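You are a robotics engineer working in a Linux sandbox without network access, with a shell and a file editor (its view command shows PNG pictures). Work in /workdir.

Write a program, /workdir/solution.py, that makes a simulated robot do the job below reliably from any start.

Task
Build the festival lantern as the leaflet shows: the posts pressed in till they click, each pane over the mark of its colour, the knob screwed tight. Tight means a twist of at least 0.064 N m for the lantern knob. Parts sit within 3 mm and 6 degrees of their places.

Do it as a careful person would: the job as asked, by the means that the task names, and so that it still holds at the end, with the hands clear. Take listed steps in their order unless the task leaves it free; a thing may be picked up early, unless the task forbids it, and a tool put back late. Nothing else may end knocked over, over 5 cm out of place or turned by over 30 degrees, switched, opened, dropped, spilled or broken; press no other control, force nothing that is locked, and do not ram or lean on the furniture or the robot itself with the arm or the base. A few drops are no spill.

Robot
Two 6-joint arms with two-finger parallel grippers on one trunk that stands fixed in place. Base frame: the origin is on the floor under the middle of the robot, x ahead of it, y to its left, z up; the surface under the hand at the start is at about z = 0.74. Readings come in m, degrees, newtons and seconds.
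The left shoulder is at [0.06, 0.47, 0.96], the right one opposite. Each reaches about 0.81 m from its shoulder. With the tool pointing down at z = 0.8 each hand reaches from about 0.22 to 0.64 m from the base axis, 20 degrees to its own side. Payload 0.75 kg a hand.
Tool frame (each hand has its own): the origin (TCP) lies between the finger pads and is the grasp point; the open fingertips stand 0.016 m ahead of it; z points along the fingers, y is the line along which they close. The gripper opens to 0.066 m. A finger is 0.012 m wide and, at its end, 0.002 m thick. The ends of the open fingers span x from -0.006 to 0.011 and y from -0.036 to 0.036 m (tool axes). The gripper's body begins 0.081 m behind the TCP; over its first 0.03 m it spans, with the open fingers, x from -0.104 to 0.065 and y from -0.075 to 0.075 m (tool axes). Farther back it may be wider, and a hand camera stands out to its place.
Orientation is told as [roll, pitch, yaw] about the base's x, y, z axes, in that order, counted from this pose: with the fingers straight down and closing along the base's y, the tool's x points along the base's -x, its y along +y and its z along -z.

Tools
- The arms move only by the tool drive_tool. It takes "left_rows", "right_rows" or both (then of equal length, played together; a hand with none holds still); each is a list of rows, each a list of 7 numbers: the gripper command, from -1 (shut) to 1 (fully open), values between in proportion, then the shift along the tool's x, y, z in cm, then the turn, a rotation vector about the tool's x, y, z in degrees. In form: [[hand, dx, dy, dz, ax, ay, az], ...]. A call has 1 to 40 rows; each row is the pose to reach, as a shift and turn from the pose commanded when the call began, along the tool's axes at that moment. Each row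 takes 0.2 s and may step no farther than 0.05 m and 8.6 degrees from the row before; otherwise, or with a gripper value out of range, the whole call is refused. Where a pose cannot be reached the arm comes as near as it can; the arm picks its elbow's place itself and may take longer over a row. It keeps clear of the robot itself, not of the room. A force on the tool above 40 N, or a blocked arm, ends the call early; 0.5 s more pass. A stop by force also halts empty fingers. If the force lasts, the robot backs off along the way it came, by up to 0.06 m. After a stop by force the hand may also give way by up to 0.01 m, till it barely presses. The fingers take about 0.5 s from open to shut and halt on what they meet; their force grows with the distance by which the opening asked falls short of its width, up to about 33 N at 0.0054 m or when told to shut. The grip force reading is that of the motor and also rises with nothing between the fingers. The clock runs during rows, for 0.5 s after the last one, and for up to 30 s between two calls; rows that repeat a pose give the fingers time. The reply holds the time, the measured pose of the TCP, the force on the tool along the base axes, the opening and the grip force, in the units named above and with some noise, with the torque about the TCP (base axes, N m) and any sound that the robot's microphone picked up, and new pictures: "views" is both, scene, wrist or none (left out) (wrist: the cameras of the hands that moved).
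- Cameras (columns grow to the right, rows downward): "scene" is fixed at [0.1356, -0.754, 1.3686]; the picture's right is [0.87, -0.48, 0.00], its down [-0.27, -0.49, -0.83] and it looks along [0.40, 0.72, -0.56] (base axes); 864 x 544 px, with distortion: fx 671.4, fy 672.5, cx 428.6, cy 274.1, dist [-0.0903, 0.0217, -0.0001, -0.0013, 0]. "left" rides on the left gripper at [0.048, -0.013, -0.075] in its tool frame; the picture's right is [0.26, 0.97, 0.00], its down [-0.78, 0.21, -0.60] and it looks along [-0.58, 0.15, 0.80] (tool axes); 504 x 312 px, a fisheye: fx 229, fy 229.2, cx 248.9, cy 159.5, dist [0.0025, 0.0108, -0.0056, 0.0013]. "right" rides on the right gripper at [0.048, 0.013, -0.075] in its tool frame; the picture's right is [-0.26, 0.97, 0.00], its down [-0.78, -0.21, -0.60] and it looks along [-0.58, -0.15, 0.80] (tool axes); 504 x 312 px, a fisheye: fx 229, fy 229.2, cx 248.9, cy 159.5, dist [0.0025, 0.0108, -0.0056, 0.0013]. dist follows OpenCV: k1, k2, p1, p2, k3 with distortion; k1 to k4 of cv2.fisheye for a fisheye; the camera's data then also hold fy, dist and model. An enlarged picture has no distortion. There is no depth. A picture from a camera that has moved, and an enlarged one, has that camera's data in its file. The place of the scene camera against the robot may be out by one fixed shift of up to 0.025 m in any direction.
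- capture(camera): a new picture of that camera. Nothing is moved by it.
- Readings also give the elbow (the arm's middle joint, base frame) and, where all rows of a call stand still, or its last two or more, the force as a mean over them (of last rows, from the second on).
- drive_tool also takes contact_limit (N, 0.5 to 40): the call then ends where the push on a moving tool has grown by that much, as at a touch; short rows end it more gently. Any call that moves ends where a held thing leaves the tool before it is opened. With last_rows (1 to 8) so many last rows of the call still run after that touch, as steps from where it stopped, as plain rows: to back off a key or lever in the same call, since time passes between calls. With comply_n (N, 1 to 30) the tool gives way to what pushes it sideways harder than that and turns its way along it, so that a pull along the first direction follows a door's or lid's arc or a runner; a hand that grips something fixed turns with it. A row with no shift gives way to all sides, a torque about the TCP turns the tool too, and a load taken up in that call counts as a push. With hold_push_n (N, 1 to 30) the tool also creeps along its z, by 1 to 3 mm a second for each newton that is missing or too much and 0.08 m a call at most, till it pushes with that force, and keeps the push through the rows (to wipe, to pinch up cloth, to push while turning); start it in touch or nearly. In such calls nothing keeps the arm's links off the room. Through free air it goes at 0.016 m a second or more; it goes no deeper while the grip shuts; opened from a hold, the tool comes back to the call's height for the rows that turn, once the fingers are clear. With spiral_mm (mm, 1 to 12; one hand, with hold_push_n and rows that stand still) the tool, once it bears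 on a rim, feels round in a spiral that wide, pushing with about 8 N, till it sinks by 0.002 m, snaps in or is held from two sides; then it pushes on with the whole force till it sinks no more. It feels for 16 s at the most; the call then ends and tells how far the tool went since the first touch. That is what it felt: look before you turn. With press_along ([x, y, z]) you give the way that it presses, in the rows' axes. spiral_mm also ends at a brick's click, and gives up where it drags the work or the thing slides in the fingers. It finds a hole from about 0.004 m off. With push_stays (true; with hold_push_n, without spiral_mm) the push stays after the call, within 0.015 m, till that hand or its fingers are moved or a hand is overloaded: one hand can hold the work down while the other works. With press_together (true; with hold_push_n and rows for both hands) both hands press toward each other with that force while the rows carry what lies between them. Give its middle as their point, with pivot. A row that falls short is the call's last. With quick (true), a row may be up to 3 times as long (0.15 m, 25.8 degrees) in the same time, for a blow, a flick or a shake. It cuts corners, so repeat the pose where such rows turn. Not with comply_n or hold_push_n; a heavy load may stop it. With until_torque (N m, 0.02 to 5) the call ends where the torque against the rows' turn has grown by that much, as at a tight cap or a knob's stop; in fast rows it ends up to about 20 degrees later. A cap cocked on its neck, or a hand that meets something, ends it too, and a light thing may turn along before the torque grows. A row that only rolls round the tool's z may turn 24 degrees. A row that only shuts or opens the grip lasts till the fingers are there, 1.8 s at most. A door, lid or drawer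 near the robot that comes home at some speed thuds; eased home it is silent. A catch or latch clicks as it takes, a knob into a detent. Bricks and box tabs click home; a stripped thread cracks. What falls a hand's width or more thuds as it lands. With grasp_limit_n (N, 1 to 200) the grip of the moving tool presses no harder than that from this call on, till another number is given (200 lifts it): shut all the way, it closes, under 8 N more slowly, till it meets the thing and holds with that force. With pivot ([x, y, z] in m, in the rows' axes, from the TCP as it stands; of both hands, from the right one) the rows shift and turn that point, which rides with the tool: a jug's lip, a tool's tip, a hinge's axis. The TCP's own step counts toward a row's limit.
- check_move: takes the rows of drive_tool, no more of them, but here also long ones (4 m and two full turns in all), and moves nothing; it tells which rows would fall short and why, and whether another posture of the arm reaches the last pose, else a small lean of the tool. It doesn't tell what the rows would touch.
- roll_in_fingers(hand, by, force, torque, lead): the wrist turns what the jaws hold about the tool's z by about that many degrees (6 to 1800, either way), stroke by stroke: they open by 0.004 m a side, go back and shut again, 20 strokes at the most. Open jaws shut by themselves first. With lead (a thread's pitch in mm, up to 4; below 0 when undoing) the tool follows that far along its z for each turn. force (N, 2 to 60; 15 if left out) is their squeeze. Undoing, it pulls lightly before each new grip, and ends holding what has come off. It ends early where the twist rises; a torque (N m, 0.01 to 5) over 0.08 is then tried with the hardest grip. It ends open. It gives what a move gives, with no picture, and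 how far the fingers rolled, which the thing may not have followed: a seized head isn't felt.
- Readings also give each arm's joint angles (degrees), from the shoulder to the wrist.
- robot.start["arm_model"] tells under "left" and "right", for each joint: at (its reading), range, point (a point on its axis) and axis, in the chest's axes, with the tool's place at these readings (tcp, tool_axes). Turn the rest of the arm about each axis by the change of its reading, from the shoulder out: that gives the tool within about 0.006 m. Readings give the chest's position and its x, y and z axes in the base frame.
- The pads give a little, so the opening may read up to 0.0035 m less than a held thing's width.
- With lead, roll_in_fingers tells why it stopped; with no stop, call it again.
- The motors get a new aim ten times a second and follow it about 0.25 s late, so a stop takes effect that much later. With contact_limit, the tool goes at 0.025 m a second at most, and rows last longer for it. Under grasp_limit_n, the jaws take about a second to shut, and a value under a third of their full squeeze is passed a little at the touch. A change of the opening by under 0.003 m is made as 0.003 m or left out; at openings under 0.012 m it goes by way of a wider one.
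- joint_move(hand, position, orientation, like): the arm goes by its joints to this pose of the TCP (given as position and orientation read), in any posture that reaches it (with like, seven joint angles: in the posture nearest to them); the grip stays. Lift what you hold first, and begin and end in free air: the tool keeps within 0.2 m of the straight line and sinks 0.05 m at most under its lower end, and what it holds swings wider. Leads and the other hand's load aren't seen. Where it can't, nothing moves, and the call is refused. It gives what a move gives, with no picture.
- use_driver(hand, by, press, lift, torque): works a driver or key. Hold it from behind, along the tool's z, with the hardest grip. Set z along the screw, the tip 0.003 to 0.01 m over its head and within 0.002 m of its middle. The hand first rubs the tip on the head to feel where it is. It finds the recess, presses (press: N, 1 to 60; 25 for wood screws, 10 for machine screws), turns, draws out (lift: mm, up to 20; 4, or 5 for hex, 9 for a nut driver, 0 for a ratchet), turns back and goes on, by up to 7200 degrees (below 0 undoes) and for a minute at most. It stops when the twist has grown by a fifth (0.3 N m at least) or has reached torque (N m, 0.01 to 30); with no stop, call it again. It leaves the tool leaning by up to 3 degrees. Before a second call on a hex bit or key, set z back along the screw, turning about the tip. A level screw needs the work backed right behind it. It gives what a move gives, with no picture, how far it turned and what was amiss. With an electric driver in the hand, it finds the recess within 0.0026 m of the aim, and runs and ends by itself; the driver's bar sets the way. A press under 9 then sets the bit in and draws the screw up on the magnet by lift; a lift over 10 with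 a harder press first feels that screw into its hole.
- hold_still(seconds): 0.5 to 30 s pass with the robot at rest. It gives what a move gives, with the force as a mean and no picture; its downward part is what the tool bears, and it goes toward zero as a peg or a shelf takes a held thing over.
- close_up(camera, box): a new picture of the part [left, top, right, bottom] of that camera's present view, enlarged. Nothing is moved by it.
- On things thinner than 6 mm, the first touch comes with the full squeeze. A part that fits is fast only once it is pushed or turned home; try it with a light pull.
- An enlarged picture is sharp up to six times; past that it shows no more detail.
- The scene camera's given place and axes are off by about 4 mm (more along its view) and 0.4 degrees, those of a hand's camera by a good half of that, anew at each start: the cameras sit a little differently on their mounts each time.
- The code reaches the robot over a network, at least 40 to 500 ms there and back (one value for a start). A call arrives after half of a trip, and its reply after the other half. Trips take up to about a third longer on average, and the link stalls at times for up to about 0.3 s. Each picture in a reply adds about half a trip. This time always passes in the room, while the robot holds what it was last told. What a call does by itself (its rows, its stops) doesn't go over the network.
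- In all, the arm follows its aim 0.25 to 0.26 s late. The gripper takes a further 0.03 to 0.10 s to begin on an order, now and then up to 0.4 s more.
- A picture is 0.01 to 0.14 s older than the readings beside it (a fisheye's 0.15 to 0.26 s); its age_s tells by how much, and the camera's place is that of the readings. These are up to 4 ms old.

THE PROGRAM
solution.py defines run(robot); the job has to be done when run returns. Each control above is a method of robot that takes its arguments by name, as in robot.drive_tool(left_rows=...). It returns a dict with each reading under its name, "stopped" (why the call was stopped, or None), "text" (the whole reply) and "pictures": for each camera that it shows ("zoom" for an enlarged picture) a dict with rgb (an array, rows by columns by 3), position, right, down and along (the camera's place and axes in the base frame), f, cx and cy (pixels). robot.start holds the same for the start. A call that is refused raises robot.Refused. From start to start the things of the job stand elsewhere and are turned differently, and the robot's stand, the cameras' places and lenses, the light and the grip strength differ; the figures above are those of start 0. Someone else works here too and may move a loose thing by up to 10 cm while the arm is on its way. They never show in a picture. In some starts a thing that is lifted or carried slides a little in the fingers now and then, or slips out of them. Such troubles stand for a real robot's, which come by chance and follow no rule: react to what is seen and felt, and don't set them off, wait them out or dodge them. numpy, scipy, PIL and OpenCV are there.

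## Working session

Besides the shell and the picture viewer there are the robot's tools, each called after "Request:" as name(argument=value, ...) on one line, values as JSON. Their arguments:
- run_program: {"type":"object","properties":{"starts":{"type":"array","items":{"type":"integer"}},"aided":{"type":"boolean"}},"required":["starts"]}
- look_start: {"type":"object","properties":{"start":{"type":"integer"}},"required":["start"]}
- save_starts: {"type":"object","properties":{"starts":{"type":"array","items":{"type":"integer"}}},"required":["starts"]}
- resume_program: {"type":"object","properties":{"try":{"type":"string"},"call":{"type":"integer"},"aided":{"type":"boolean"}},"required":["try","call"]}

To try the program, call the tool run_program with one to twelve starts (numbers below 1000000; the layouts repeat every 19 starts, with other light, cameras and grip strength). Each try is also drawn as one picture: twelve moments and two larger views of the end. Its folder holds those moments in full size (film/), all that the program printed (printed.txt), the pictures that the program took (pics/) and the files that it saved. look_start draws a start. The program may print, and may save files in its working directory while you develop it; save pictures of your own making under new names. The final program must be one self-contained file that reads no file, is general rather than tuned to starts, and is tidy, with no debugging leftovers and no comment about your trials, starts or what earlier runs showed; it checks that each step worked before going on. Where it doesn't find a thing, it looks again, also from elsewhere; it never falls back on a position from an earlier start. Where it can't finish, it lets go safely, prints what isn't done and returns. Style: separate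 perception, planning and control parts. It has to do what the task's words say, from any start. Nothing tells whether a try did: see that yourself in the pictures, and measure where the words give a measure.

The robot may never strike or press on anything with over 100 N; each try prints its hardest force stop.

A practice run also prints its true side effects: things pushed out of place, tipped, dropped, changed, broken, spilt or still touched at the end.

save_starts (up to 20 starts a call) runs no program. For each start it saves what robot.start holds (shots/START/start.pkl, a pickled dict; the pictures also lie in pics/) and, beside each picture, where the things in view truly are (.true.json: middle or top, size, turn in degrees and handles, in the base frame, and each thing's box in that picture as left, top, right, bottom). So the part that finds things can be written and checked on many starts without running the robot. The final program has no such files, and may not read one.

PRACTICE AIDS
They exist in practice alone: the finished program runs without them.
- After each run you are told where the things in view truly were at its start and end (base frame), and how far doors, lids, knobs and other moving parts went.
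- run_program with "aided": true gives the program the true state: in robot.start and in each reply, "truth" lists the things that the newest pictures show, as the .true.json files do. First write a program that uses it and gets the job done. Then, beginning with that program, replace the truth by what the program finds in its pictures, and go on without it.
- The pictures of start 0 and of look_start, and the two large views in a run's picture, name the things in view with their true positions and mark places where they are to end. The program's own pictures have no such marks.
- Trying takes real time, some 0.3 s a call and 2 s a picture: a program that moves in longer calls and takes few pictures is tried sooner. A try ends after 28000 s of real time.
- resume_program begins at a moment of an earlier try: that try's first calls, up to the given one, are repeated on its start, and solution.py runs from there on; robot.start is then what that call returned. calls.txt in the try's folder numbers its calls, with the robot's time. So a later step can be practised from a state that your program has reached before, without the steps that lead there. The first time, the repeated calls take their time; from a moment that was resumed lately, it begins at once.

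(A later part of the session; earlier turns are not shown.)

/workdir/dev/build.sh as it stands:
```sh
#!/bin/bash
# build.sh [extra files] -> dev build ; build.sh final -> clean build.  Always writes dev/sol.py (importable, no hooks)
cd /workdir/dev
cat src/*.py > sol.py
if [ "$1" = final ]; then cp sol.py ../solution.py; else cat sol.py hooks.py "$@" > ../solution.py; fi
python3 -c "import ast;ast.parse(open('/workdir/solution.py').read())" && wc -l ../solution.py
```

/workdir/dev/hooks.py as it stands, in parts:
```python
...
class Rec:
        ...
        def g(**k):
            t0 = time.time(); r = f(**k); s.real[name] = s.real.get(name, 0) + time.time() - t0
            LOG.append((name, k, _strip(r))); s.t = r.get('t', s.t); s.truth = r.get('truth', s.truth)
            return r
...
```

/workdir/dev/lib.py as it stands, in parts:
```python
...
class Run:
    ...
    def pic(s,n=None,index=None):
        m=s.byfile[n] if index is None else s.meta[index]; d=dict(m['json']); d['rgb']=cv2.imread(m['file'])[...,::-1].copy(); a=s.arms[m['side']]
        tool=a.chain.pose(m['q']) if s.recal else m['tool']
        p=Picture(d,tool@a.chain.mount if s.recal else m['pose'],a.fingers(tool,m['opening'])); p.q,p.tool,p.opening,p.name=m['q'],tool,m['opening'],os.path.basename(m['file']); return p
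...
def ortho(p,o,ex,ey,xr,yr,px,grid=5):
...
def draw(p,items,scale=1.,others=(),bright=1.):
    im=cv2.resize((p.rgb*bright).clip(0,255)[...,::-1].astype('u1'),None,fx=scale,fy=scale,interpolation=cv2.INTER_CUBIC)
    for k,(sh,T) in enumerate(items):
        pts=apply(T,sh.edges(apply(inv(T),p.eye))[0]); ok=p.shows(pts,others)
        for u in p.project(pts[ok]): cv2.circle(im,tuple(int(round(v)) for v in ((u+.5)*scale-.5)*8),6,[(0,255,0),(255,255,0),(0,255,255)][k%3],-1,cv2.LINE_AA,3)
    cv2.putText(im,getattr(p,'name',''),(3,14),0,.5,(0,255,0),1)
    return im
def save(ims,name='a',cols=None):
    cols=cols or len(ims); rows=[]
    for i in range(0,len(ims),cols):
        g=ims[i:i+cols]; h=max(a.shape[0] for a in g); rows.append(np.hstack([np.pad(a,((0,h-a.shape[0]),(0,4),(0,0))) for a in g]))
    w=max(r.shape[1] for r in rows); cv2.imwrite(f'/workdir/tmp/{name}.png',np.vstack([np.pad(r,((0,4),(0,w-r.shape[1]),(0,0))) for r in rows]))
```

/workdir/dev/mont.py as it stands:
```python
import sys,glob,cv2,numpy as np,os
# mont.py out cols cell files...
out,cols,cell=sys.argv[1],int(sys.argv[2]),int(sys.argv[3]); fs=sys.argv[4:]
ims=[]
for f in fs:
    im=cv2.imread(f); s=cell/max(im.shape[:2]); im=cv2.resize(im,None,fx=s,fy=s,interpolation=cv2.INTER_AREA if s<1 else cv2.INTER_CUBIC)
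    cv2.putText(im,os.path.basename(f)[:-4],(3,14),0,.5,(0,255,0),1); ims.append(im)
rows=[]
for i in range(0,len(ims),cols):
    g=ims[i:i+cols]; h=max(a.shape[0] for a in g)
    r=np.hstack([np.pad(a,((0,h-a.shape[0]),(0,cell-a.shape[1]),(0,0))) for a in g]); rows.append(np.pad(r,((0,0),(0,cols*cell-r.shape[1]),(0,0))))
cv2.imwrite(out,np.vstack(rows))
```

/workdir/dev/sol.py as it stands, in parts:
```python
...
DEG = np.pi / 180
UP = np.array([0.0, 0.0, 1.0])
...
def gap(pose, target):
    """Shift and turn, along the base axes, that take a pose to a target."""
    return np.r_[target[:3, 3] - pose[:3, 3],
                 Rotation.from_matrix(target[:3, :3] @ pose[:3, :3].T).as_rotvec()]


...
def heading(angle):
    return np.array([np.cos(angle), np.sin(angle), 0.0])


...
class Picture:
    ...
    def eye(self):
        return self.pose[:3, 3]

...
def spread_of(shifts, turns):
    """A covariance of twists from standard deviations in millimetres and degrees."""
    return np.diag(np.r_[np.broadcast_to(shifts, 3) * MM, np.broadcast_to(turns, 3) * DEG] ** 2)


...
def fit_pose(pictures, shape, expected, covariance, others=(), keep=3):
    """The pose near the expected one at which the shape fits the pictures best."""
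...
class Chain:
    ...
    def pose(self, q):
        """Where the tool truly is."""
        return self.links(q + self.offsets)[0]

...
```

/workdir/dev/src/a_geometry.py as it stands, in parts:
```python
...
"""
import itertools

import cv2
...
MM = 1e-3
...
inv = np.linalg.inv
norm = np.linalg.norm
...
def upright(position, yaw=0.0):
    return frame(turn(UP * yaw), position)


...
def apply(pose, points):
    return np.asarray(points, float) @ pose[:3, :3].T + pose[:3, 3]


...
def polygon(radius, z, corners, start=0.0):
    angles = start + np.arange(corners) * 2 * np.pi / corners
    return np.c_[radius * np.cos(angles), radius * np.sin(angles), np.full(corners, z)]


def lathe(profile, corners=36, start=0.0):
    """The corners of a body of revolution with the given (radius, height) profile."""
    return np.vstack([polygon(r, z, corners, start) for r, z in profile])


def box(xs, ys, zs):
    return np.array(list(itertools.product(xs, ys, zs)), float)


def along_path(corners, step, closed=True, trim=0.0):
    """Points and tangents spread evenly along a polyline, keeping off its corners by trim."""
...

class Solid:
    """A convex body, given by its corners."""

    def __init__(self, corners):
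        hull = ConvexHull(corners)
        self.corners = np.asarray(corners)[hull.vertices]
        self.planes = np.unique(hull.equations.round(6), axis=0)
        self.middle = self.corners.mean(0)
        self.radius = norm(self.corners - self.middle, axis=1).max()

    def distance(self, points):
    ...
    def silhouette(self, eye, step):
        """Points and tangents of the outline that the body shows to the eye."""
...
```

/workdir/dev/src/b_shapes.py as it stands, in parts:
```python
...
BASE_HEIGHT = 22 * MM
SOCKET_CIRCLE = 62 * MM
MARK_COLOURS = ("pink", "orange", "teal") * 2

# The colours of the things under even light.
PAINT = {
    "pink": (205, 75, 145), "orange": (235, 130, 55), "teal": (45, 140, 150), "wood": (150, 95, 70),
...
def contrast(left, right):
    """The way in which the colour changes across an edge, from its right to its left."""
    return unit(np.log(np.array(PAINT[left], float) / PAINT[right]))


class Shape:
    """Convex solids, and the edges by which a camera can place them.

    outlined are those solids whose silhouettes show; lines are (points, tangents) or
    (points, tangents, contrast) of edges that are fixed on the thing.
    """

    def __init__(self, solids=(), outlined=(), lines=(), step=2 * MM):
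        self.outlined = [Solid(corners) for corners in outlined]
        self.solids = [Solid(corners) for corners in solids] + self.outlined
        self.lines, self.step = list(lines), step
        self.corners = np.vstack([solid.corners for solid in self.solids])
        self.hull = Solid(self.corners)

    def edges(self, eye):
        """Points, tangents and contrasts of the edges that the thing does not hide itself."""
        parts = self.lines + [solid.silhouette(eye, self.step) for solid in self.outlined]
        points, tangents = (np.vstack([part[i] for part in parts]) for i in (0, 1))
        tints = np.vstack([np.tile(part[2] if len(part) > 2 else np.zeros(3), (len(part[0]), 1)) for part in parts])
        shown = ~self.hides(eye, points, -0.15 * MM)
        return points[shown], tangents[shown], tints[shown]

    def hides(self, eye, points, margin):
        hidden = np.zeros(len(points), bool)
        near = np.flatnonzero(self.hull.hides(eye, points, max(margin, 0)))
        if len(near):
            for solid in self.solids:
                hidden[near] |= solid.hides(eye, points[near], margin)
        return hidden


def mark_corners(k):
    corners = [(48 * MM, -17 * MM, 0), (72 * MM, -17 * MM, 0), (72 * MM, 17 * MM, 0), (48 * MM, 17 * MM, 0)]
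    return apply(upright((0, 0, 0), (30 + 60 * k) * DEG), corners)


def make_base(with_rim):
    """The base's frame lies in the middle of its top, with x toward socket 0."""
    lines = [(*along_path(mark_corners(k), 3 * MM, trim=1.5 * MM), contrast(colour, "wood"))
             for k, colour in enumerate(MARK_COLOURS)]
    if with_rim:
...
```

View /workdir/tmp/a.png

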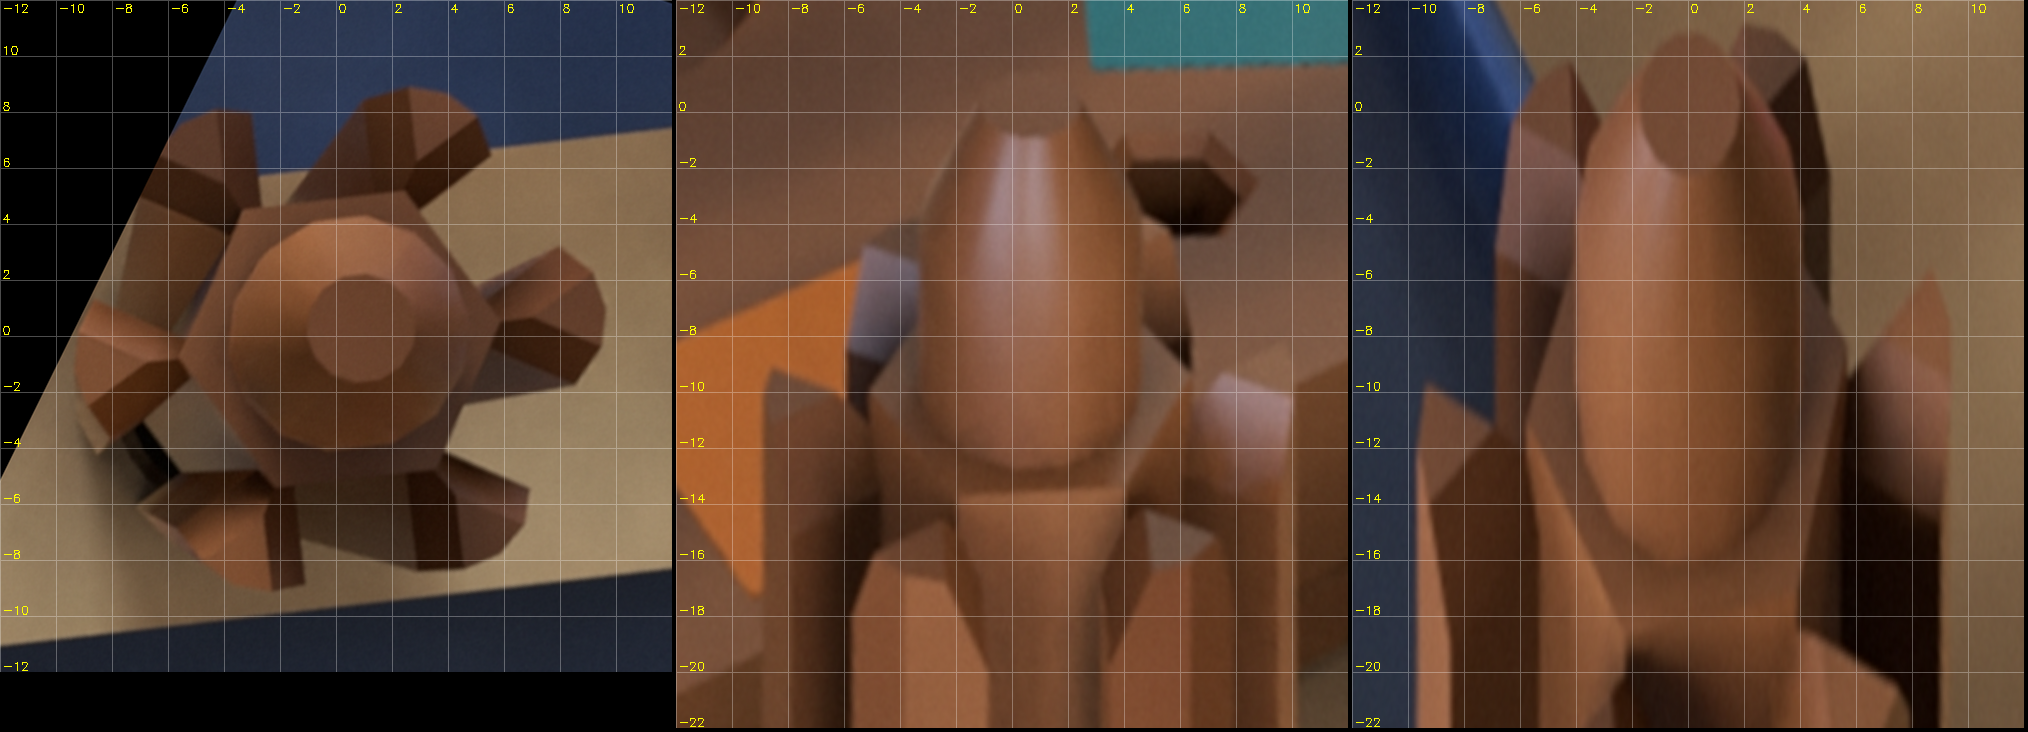

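View /workdir/tmp/b.png

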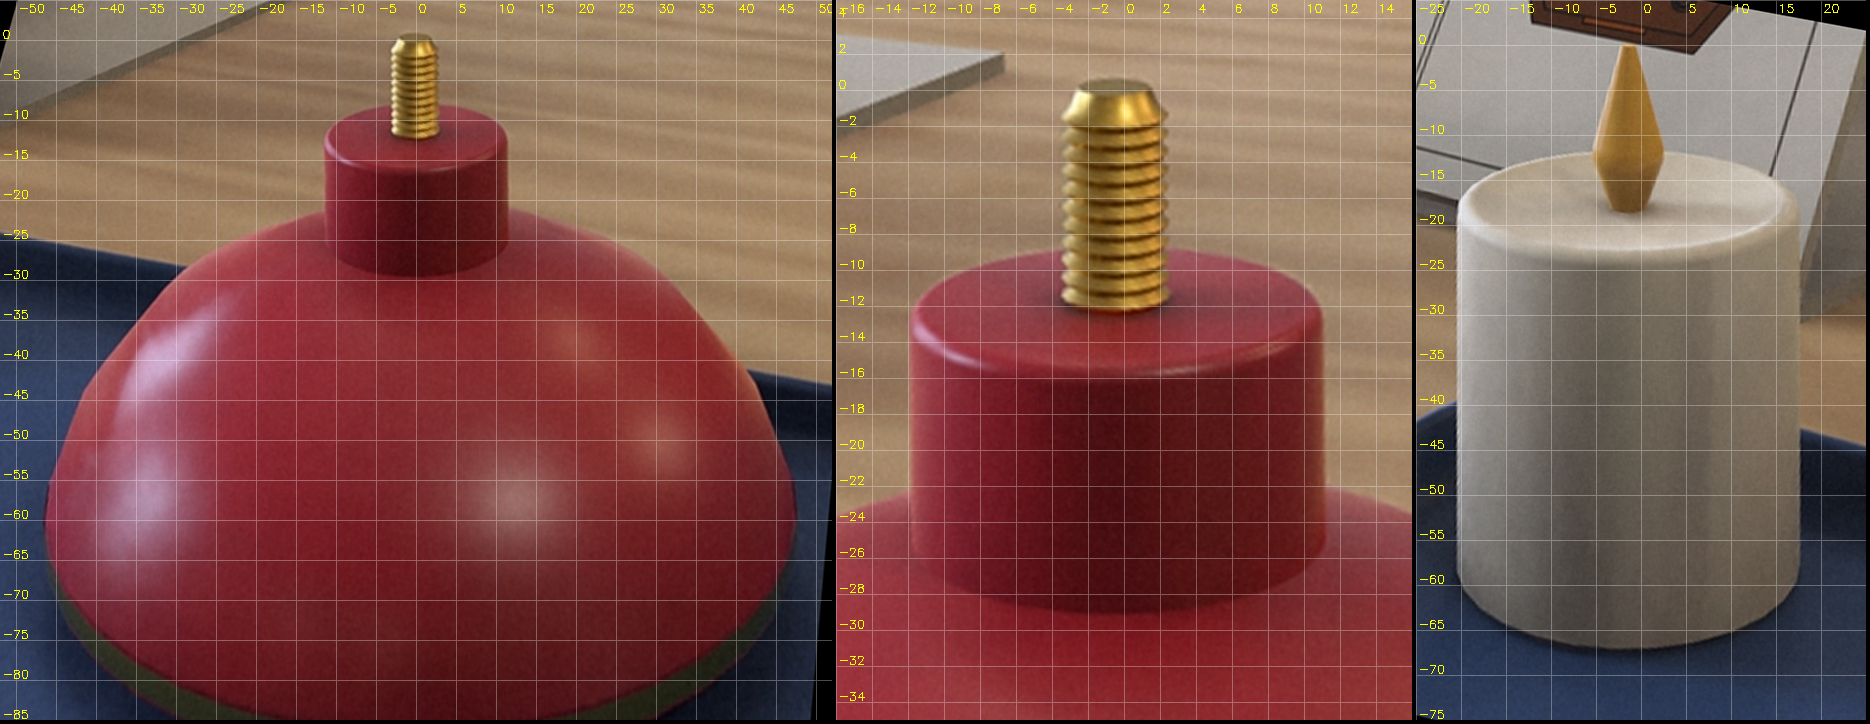

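```bash
cd /workdir/dev && cat > m2.py <<'E'
from lib import *
r=Run(sys.argv[1],True)
for m in r.moves:
    c=r.arms[m['side']].chain; g=gap(c.pose(m['path'][-1]),c.pose(m['q']))
    print(m['side'][0],len(m['path']),'err',(m['q']-m['path'][-1])/DEG,'mm',(g[:3]*1e3).round(1),'sense',m['sense'].astype(int),'sag',(m['sag']/DEG)[1:3],'play',m['play']/DEG)
E
python3 m2.py 006_start1
```

```text
l 3 err [ 0.01 -0.06 -0.08 -0.02  0.04  0.01] mm [-0.   0.   0.7] sense [0 0 0 0 0 0] sag [1.1  0.45] play [0.12 0.8  0.4  0.25 0.25 0.2 ]
l 10 err [-0.41 -0.3   0.03 -0.27  0.1  -0.51] mm [-1.4  2.8  1.3] sense [-1  1 -1 -1 -1 -1] sag [1.1  0.45] play [0.12 0.8  0.4  0.25 0.25 0.2 ]
r 14 err [ 0.05 -0.01 -0.07 -0.29  0.19  0.5 ] mm [ 0.1 -0.4  0.3] sense [ 1 -1  1  0 -1 -1] sag [1.1  0.45] play [0.12 0.8  0.4  0.25 0.25 0.2 ]
r 15 err [-0.05 -0.56  1.43  0.24 -0.75 -0.29] mm [-1.3 -1.2 -1.9] sense [-1  1 -1  1  1 -1] sag [1.1  0.42] play [0.11 0.8  0.42 0.25 0.3  0.33]
r 28 err [ 0.03 -0.08  0.77 -0.05 -0.17 -0.1 ] mm [-0.9 -1.7 -3.2] sense [ 1  1 -1 -1  1  1] sag [0.9  0.63] play [0.09 0.94 0.57 0.19 0.45 0.25]
r 18 err [ 0.17 -0.65 -0.08 -0.59  0.13  0.68] mm [-0.3 -0.   5.2] sense [-1 -1  1  1 -1 -1] sag [0.87 0.84] play [0.09 0.96 0.72 0.18 0.49 0.28]
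r 13 err [ 0.03  0.4  -0.55  0.25  0.57 -0.59] mm [-0.8  0.9 -0.5] sense [-1  1 -1  1  1 -1] sag [0.66 0.82] play [0.13 0.81 0.74 0.32 0.52 0.43]
r 9 err [-0.21 -0.08 -0.36 -0.29  0.08  0.19] mm [2.6 0.  2.6] sense [-1 -1  1 -1 -1  1] sag [0.8  0.63] play [0.13 0.71 0.6  0.26 0.38 0.28]
r 15 err [-0.03  0.22  0.22 -4.55 -0.57  4.66] mm [-0.3 -0.5 -1.2] sense [-1  1  1  1 -1 -1] sag [0.77 0.5 ] play [0.13 0.69 0.69 0.26 0.4  0.23]
r 17 err [-0.11 -0.2   0.15  0.59 -0.22 -0.44] mm [-0.4  1.   0.8] sense [-1  1 -1  1  1 -1] sag [0.85 0.58] play [0.12 0.63 0.64 0.41 0.26 0.38]
r 19 err [-0.01  0.07 -0.16 -1.42  0.08  1.35] mm [0.4 1.  0.1] sense [ 1  1  1 -1 -1  1] sag [0.78 0.63] play [0.12 0.68 0.67 0.26 0.31 0.27]
r 6 err [ 0.2  -0.17 -0.39  7.82  0.45 -7.59] mm [1.9 0.6 2. ] sense [ 1  1 -1 -1  1  1] sag [0.78 0.57] play [0.12 0.68 0.71 0.26 0.33 0.27]
r 19 err [-0.05  0.11  0.22 -0.37  0.18  0.37] mm [-0.3 -2.4 -2.2] sense [-1  1 -1 -1  1  1] sag [0.72 0.44] play [0.07 0.73 0.62 0.41 0.22 0.42]
r 7 err [-0.04 -0.1   0.57 -0.4  -0.68 -0.38] mm [ 1.7 -0.9 -2. ] sense [-1  1 -1 -1  1 -1] sag [0.76 0.52] play [0.07 0.7  0.67 0.32 0.18 0.33]
r 18 err [-0.36 -0.64  0.13  0.38  0.44 -0.6 ] mm [-3.  -0.1  2.7] sense [-1 -1  1  1  1 -1] sag [0.73 0.72] play [0.07 0.72 0.82 0.32 0.33 0.33]
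l 19 err [ 0.05  0.04  0.08  0.19 -0.27  0.15] mm [-0.3 -0.8 -0.5] sense [ 1  1 -1  1 -1 -1] sag [1.   0.45] play [0.05 0.87 0.4  0.25 0.28 0.07]
l 16 err [ 0.23  0.08  0.16 -0.39 -0.12  0.43] mm [-0.7  0.1 -1.4] sense [ 1  1 -1 -1  1  1] sag [1.01 0.48] play [0.05 0.86 0.42 0.2  0.21 0.11]
l 29 err [ 0.1   0.17 -0.26 -0.04  0.48  0.09] mm [-0.8 -0.2 -0.2] sense [-1  1 -1  1  1 -1] sag [1.04 0.53] play [0.05 0.84 0.46 0.11 0.24 0.05]
l 16 err [-0.23 -1.17  0.06  0.27  0.25 -0.41] mm [-0.2  1.6  5.8] sense [ 1 -1  1 -1 -1  1] sag [1.1  0.44] play [0.07 0.8  0.39 0.11 0.12 0.07]
l 11 err [ 0.04 -0.05  0.12 -0.16 -0.3  -0.26] mm [ 0.5 -0.2 -0.2] sense [ 1  1 -1 -1  1 -1] sag [0.89 0.47] play [0.13 0.65 0.38 0.18 0.18 0.18]
l 8 err [ 0.15 -0.87 -0.06  0.04  0.05  0.56] mm [-1.  -0.1  4.6] sense [-1 -1  1  1 -1  1] sag [0.87 0.51] play [0.13 0.66 0.41 0.18 0.25 0.18]
l 10 err [-0.04  0.03  0.18 -0.1  -0.43 -0.04] mm [ 0.8  0.1 -1. ] sense [-1  1 -1 -1  1  1] sag [0.66 0.48] play [0.13 0.51 0.42 0.18 0.27 0.18]
l 7 err [ 0.24 -0.06 -0.02 -0.06  0.04  0.66] mm [-0.7 -0.9  0.4] sense [ 1 -1  1  1 -1  1] sag [0.67 0.54] play [0.12 0.5  0.47 0.16 0.37 0.19]
l 20 err [ 0.39 -0.08  0.13 -0.45  0.24  0.54] mm [-2.5 -0.3 -0.6] sense [-1  1  1  1  1 -1] sag [0.65 0.54] play [0.12 0.49 0.47 0.16 0.38 0.19]
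l 19 err [-0.    0.1  -0.41  0.17  0.15 -0.23] mm [ 1.  -1.8  1.3] sense [ 1  1 -1 -1  1  1] sag [0.63 0.58] play [0.22 0.51 0.44 0.27 0.32 0.32]
l 8 err [-0.08 -0.53 -0.07 -0.3  -0.18 -0.39] mm [1.9 0.3 1.8] sense [-1 -1  1 -1  1 -1] sag [0.66 0.44] play [0.22 0.49 0.34 0.31 0.29 0.38]
l 8 err [-0.15  0.07 -0.23  0.44  0.22  0.25] mm [ 0.3 -0.8  0.7] sense [-1  1 -1  1  1  1] sag [0.48 0.41] play [0.2  0.35 0.36 0.31 0.33 0.28]
l 9 err [ 0.02 -0.07 -0.11  0.01  0.5   0.  ] mm [-1.5  0.5  1. ] sense [ 1  1 -1 -1  1 -1] sag [0.5  0.33] play [0.16 0.33 0.3  0.31 0.28 0.22]
```

```bash
cd /workdir && python3 dev/mont.py tmp/a.png 5 400 $(for i in $(seq 0 18); do echo shots/$i/pics/000_right.png; done)
```

```text
(no output)
```

View /workdir/tmp/a.png

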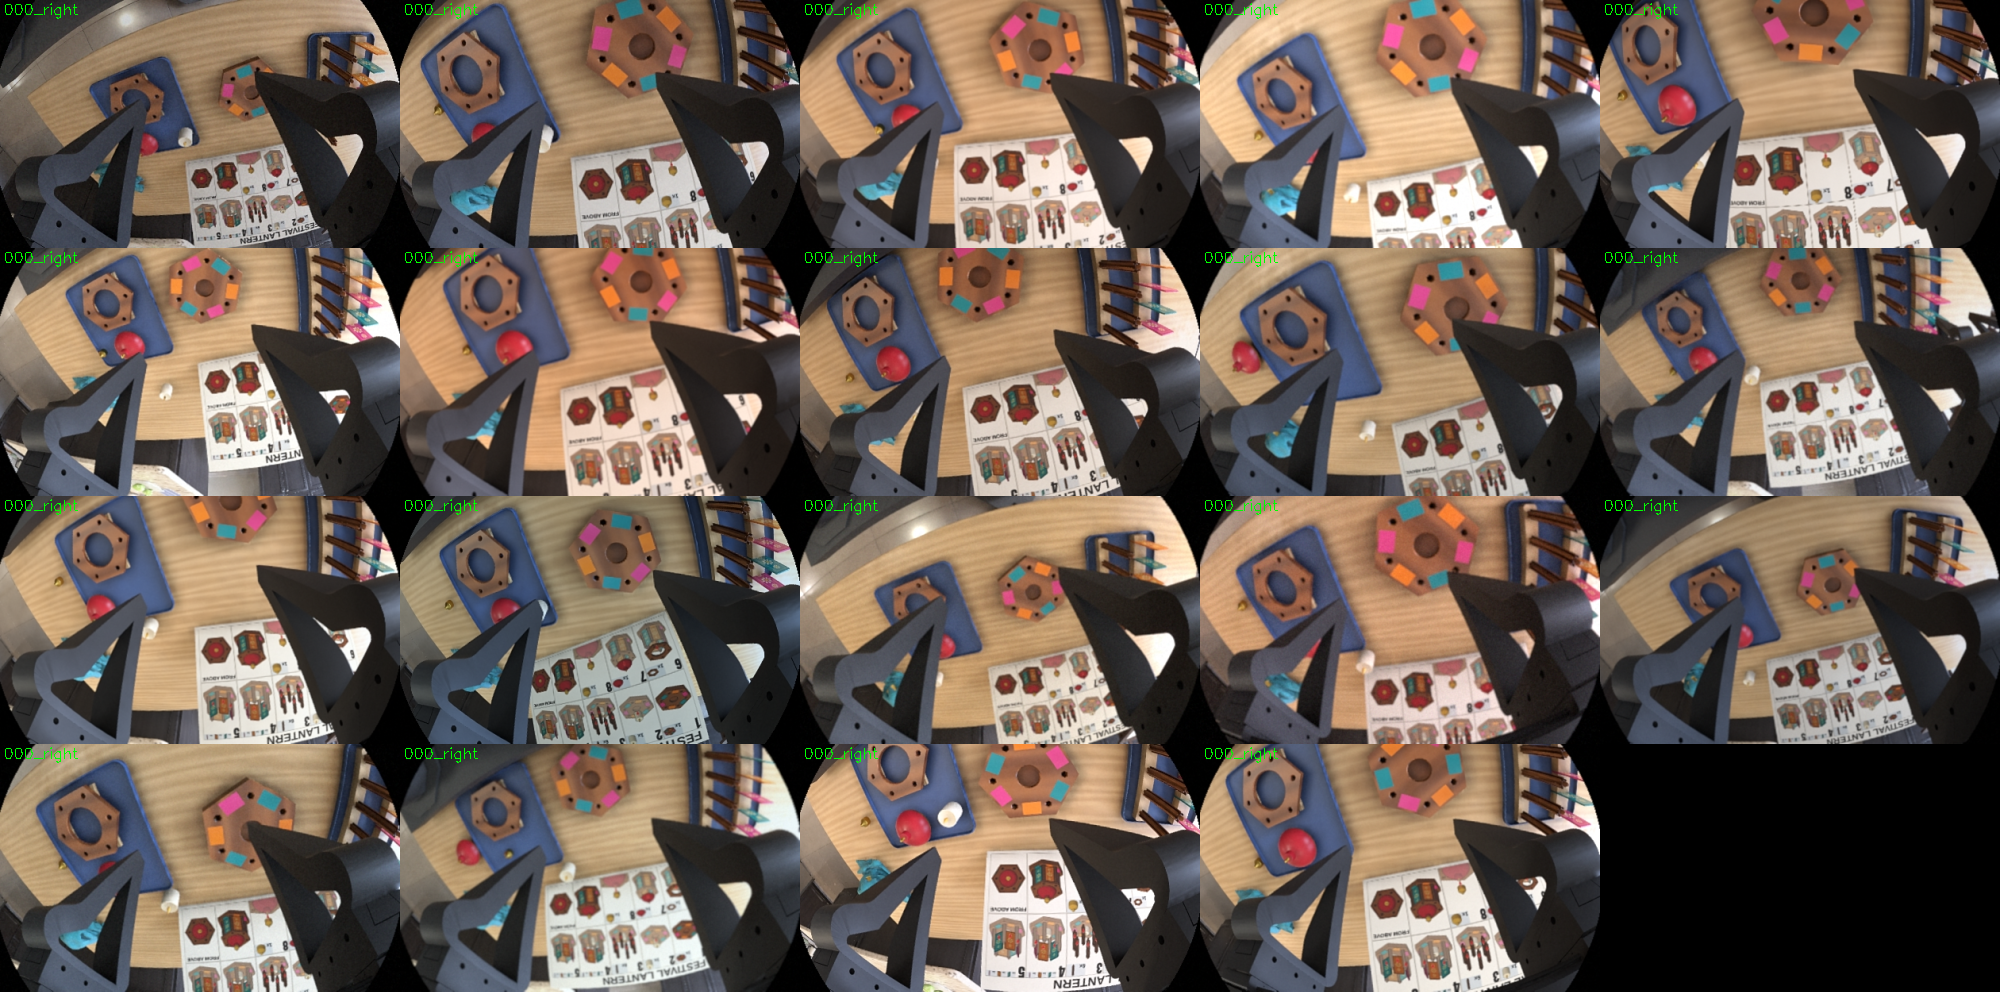

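```bash
cd /workdir/dev && cat > m3.py <<'E'
from lib import *
r=Run('006_start1',True); P={n:r.pic(n) for n in r.byfile}
yaw=(6+1.0)*DEG; ex=heading(yaw); ey=heading(yaw+np.pi/2)
post1=np.array([.31453,.24848,0]); post0=post1-.046*ex
pane0=post0+.12*ey
z0=-.0016
save([ortho(P[72],post0+UP*(.759+z0),ex,ey,(-40,270),(-50,200),3.2,10), ortho(P[68],pane0+UP*(.744+z0)-ex*.0015,-ey,UP,(-35,35),(-10,115),7,5),ortho(P[65],post0+UP*(.759+z0),ex,ey,(-25,25),(-25,25),10,5)])
print(post0,pane0)
E
python3 m3.py
```

```text
[0.27 0.24 0.  ] [0.25 0.36 0.  ]
```

View /workdir/tmp/a.png

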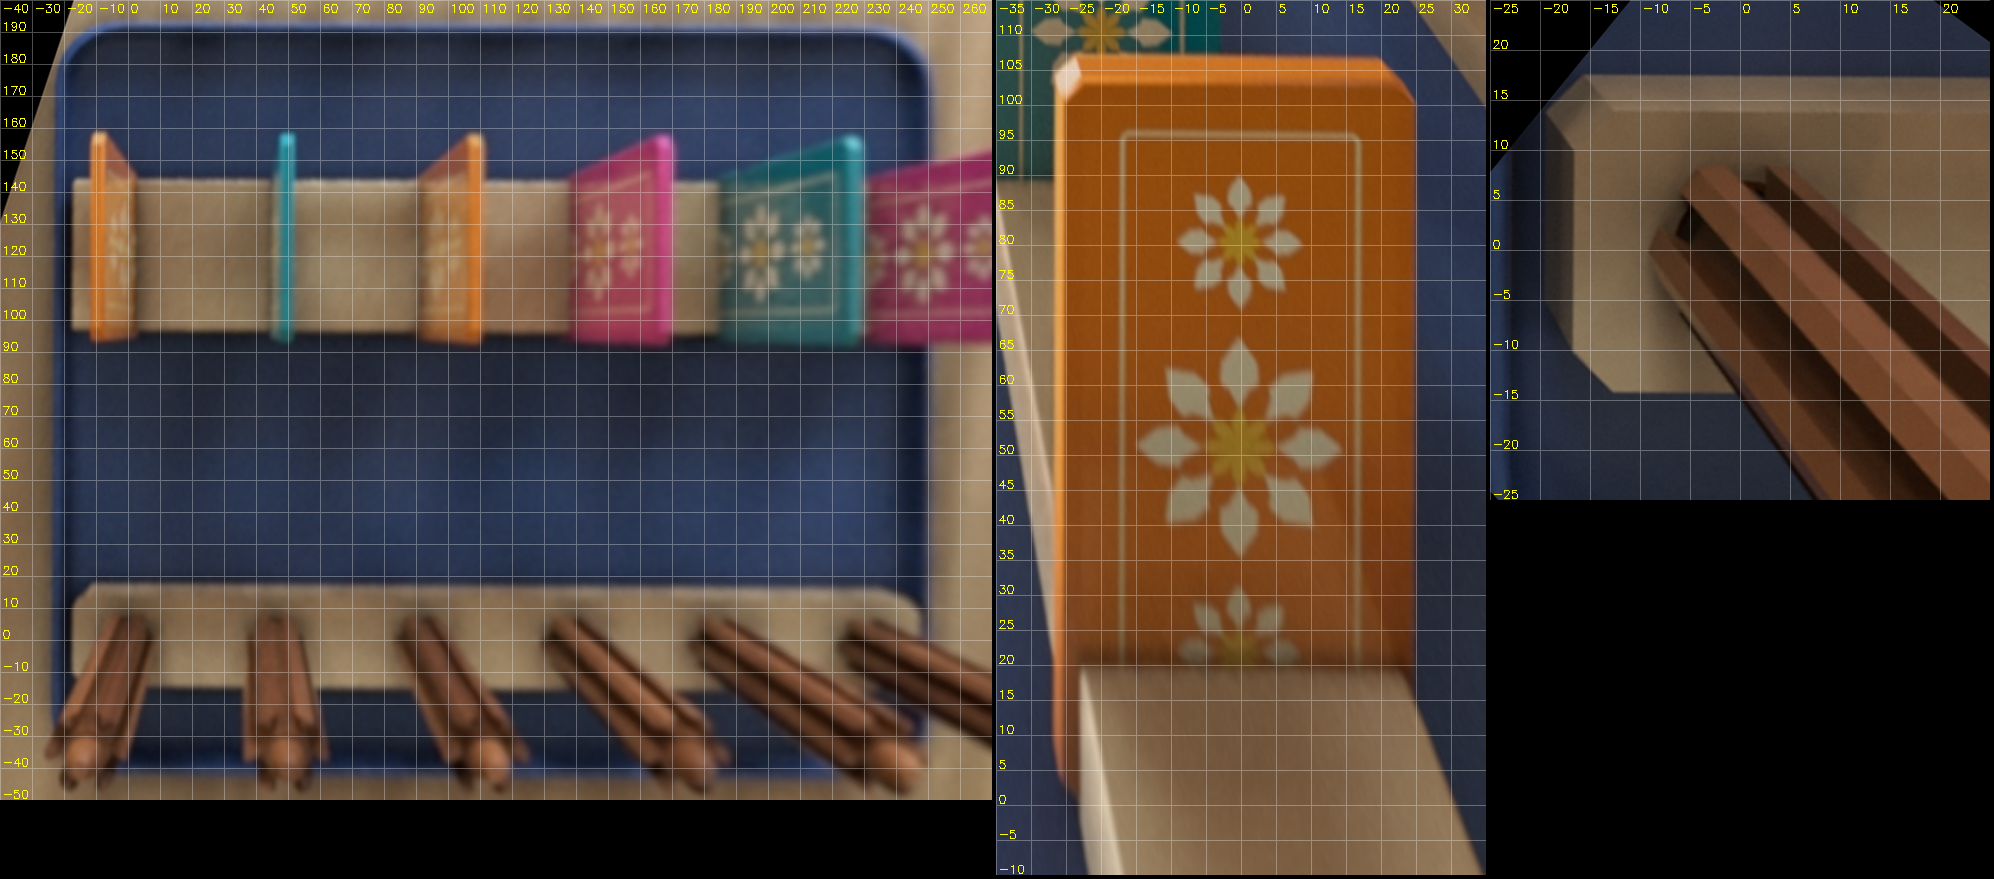

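```bash
cd /workdir/dev
python3 - <<'E'
import re
p='src/b_shapes.py'; s=open(p).read()
s=s[:s.index('class Shape:')]+'''class Shape:
    """Convex solids, and the edges by which a camera can place them.

    outlined are those solids whose silhouettes show; lines are (points, tangents) or
    (points, tangents, contrast) of edges that are fixed on the thing.
    """

    def __init__(self, solids=(), outlined=(), lines=(), step=2 * MM):
        self.outlined = [Solid(corners) for corners in outlined]
        self.solids = [Solid(corners) for corners in solids] + self.outlined
        self.lines, self.step = list(lines), step
        self.hull = Solid(np.vstack([solid.corners for solid in self.solids]))
        self.corners = self.hull.corners

    @functools.cached_property
    def cloud(self):
        """Points all over the surface."""
        return thin_out(np.vstack([solid.surface(5 * MM) for solid in self.solids]), 6 * MM)

    def edges(self, eye):
        """Points, tangents and contrasts of the edges that the thing does not hide itself."""
        parts = self.lines + [solid.silhouette(eye, self.step) for solid in self.outlined]
        points, tangents = (np.vstack([part[i] for part in parts]) for i in (0, 1))
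        tints = np.vstack([np.tile(part[2] if len(part) > 2 else np.zeros(3), (len(part[0]), 1)) for part in parts])
        shown = ~self.hides(eye, points, -0.15 * MM)
        return points[shown], tangents[shown], tints[shown]

    def hides(self, eye, points, margin):
        hidden = np.zeros(len(points), bool)
        near = np.flatnonzero(self.hull.hides(eye, points, max(margin, 0)))
        if len(near):
            for solid in self.solids:
                hidden[near] |= solid.hides(eye, points[near], margin)
        return hidden


class Group:
    """Several shapes, each with its pose, that a camera places as one."""

    def __init__(self, members):
        self.members = members
        self.corners = np.vstack([apply(pose, shape.corners) for shape, pose in members])

    def edges(self, eye):
        parts = []
        for shape, pose in self.members:
            points, tangents, tints = shape.edges(apply(inv(pose), eye))
            points = apply(pose, points)
            shown = np.ones(len(points), bool)
            for other, place in self.members:
                if place is not pose:
                    shown &= ~other.hides(apply(inv(place), eye), apply(inv(place), points), -0.15 * MM)
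            parts.append((points[shown], tangents[shown] @ pose[:3, :3].T, tints[shown]))
        return tuple(np.vstack(part) for part in zip(*parts))


def round_edge(radius, z, middle=(0, 0, 0), step=3 * MM):
    return along_path(polygon(radius, z, 48) + middle, step)


def socket_pose(k):
    """In the base's frame, the place of post k."""
    return upright(SOCKET_CIRCLE * heading(60 * DEG * k))


def bay_pose(k):
    """In the base's frame, the place of the pane over mark k, between posts k and k + 1."""
    angle = (30 + 60 * k) * DEG
    return upright(SOCKET_CIRCLE * np.cos(30 * DEG) * heading(angle), angle + np.pi / 2)


def mark_corners(k):
    corners = np.array([(48, -17, 0), (72, -17, 0), (72, 17, 0), (48, 17, 0)]) * MM
    return apply(upright((0, 0, 0), (30 + 60 * k) * DEG), corners)


def make_base():
    """The frame lies in the middle of the top, with x toward socket 0."""
    lines = [(*along_path(mark_corners(k), 3 * MM, trim=1.5 * MM), contrast(colour, "wood"))
             for k, colour in enumerate(MARK_COLOURS)]
    lines.append(along_path(polygon(88 * MM, 0, 6), 4 * MM, trim=2 * MM))
    return Shape([lathe([(88 * MM, -BASE_HEIGHT), (88 * MM, 0)], 6)], lines=lines)


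def make_post():
    """The frame lies where the peg begins, with x toward a groove."""
    section = [(5.3, 0.7), (8.45, 2.45), (9.5, 0)]
    top = [(5.8, 0), (8.9, 1.3), (9.5, 0)]
    rib = np.array([(u, side * v, z) for z, corners in ((0, section), (101, section), (105, top))
                    for u, v in corners for side in (1, -1)]) * MM
    ribs = [apply(upright((0, 0, 0), (30 + 60 * k) * DEG), rib) for k in range(6)]
    core = lathe([(5.8 * MM, 0), (5.8 * MM, POST_BODY)], 6, 30 * DEG)
    peg = lathe([(4 * MM, -PEG), (5.2 * MM, 2 * MM - PEG), (5.2 * MM, 0)], 6, 30 * DEG)
    pin = lathe([(4 * MM, POST_BODY), (4 * MM, POST_BODY + 6 * MM), (1.8 * MM, POST_TOP)], 16)
    return Shape([core, peg], ribs + [pin], step=2.5 * MM)


def make_pane():
    """The frame lies in the middle of the foot, with y across the faces."""
    outline = [(22.5, 0), (25.5, 3), (25.5, 101), (22.5, 104)]
    return Shape(outlined=[np.array([(s * x, y, z) for x, z in outline for s in (1, -1) for y in (-1.5, 1.5)]) * MM])


def make_ring():
    """The frame lies in the middle of the underside, with x toward a hole."""
    piece = np.array([(80, 0), (60, 34.64), (36.1, 20.85), (41.7, 0)]) * MM
    pieces = [apply(upright((0, 0, 0), 60 * DEG * k), [(x, side * y, z) for x, y in piece for z in (0, RING_HEIGHT)])
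              for k in range(6) for side in (1, -1)]
    lines = [along_path(polygon(80 * MM, RING_HEIGHT, 6), 3 * MM, trim=2 * MM), round_edge(41.7 * MM, RING_HEIGHT)]
    lines += [round_edge(6.3 * MM, RING_HEIGHT, socket_pose(k)[:3, 3]) for k in range(6)]
    return Shape(pieces, lines=lines)


def make_dome():
    """The frame lies in the middle of the underside."""
    shell = [(46 * np.cos(a), 5 + 36 * np.sin(a)) for a in np.linspace(0, 80 * DEG, 9)]
    neck, stud = [(11.4, 38), (11.4, 52), (10.5, 53)], [(2.9, 53), (2.9, 63.5), (2, 65)]
    return Shape([lathe(np.array([(40, 0), (40, 5)]) * MM)], [lathe(np.array(p) * MM) for p in (shell, neck, stud)])


def make_rack():
    """The tray with its two racks. The frame lies on the table under the first post, x along the row."""
    batten = np.array([(-13, -14), (243, -14), (247, -10), (247, 10), (243, 14), (-13, 14), (-17, 10), (-17, -10)])
    rails = [[(-15, y, 24), (245, y, 24)] for y in (97, 143)]
    lines = [along_path(np.c_[batten, np.full(8, 19)] * MM, 5 * MM)]
    lines += [along_path(np.array(rail) * MM, 5 * MM, closed=False) for rail in rails]
    solids = [np.array([(x, y, z) for x, y in batten for z in (4, 19)]), box((-17, 247), (97, 143), (4, 24)),
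              box((-23, 253), (-42, 192), (0, 10))]
    return Shape([corners * MM for corners in solids], lines=lines)


BASE, POST, PANE, RING, DOME, RACK = make_base(), make_post(), make_pane(), make_ring(), make_dome(), make_rack()
CANDLE = Shape(outlined=[lathe(np.array(profile) * MM) for profile in
                         ([(19, 0), (19, 38.5), (17.8, 40)], [(2.2, 40), (4, 45), (0.8, 58)])])

# One finger in the tool's frame, with its pad in the plane y = 0.
FINGER_PARTS = [
    np.vstack([box((-4, 9), (0, 3), [16]), box((-19, 21), (0, 17), [-32])]) * MM,
    np.vstack([box((-19, 21), (0, 17), [-32]), box((-26, 28), (-2, 28), [-48, -81])]) * MM,
]
FINGERS = [Shape([part * [1, side, 1] for part in FINGER_PARTS]) for side in (1, -1)]


'''
s=s.replace('SOCKET_CIRCLE = 62 * MM\n','SOCKET_CIRCLE = 62 * MM\nPEG, POST_BODY, POST_TOP = 13 * MM, 106 * MM, 116 * MM\nRING_HEIGHT = 11 * MM\nRACK_PITCH = 46 * MM\n')
open(p,'w').write(s)
p='src/a_geometry.py'; s=open(p).read()
s=s.replace('import itertools\n','import functools\nimport itertools\n')
s=s.replace('''class Solid:''','''def thin_out(points, cell):
    return points[np.unique(np.floor(points / cell), axis=0, return_index=True)[1]]


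class Solid:''')
s=s.replace('''        self.middle = self.corners.mean(0)
        self.radius = norm(self.corners - self.middle, axis=1).max()
''','''        self.triangles = np.asarray(corners)[hull.simplices]
        self.middle = self.corners.mean(0)

    def surface(self, step):
        points = [self.corners]
        for a, b, c in self.triangles:
            count = int(max(norm(a - b), norm(b - c), norm(c - a)) / step) + 1
            i, j = np.triu_indices(count + 1)
            points.append(a + np.outer(i / count, b - a) + np.outer(1 - j / count, c - a))
        return np.vstack(points)
''')
open(p,'w').write(s)
E
./build.sh >/dev/null; cat > m4.py <<'E'
from lib import *
r=Run('006_start1',True); P={n:r.pic(n) for n in r.byfile}
ims=[]
def go(n,sh,T,cov,others=()):
    t=time.time(); f=fit_pose([P[k] for k in n],sh,T,cov,others); g=gap(T,f.pose)
    print(n,'share %.2f n %d'%(f.share,f.count),g[:3]*1e3,g[3:]/DEG,'sd',np.sqrt(np.diag(f.covariance))/np.r_[[MM]*3,[DEG]*3],'%.1fs'%(time.time()-t))
    for k in n: ims.append(draw(P[k],[(sh,f.pose)],1,others))
    return f.pose
T=upright((.31453,.24848,.757),37*DEG)
go([58,60,63],POST,T,spread_of(1,(.5,.5,3)))
rack=upright(np.array([.31453,.24848,.7384])-.046*heading(7*DEG),7*DEG)
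go([68],PANE,rack@upright((0,.12,.004),np.pi/2),spread_of(1,1),[(RACK,rack)])
go([25],DOME,upright((.4595,-.277,.743)),spread_of(2,2));go([27],DOME,upright((.4595,-.277,.743)),spread_of(2,2))
go([32],CANDLE,upright((.481,-.1466,.743)),spread_of(2,1))
G=Group([(RACK,np.eye(4))]+[(POST,upright((.046*k,0,.019),30*DEG)) for k in range(6)]+[(PANE,upright((.046*k,.12,.004),90*DEG)) for k in range(6)])
go([72],G,rack,spread_of(2,1))
save(ims,cols=4)
E
python3 m4.py
```

```text
[58, 60, 63] share 0.62 n 92 [ 0.28 -0.25  0.55] [-0.12 -0.18 -0.95] sd [0.14 0.14 0.16 0.09 0.08 0.47] 0.2s
[68] share 0.85 n 63 [ 0.59  0.18 -1.11] [ 0.08 -0.08  0.55] sd [0.35 0.56 0.63 0.32 0.22 0.39] 0.0s
[25] share 0.69 n 97 [ 1.52  0.8  -0.2 ] [-0.63  1.25  0.01] sd [0.38 0.21 0.15 0.17 0.22 1.18] 0.1s
[27] share 0.89 n 152 [ 1.52 -1.06  2.98] [ 0.02 -1.64 -0.03] sd [0.05 0.04 0.16 0.1  0.11 0.68] 0.1s
[32] share 0.92 n 87 [-0.83  1.11  0.73] [ 0.27 -0.46 -0.  ] sd [0.33 0.25 0.15 0.26 0.32 0.97] 0.0s
[72] share 0.68 n 816 [-0.01 -0.09 -0.16] [-0.13 -0.26 -0.34] sd [0.12 0.09 0.25 0.06 0.07 0.02] 0.7s
```

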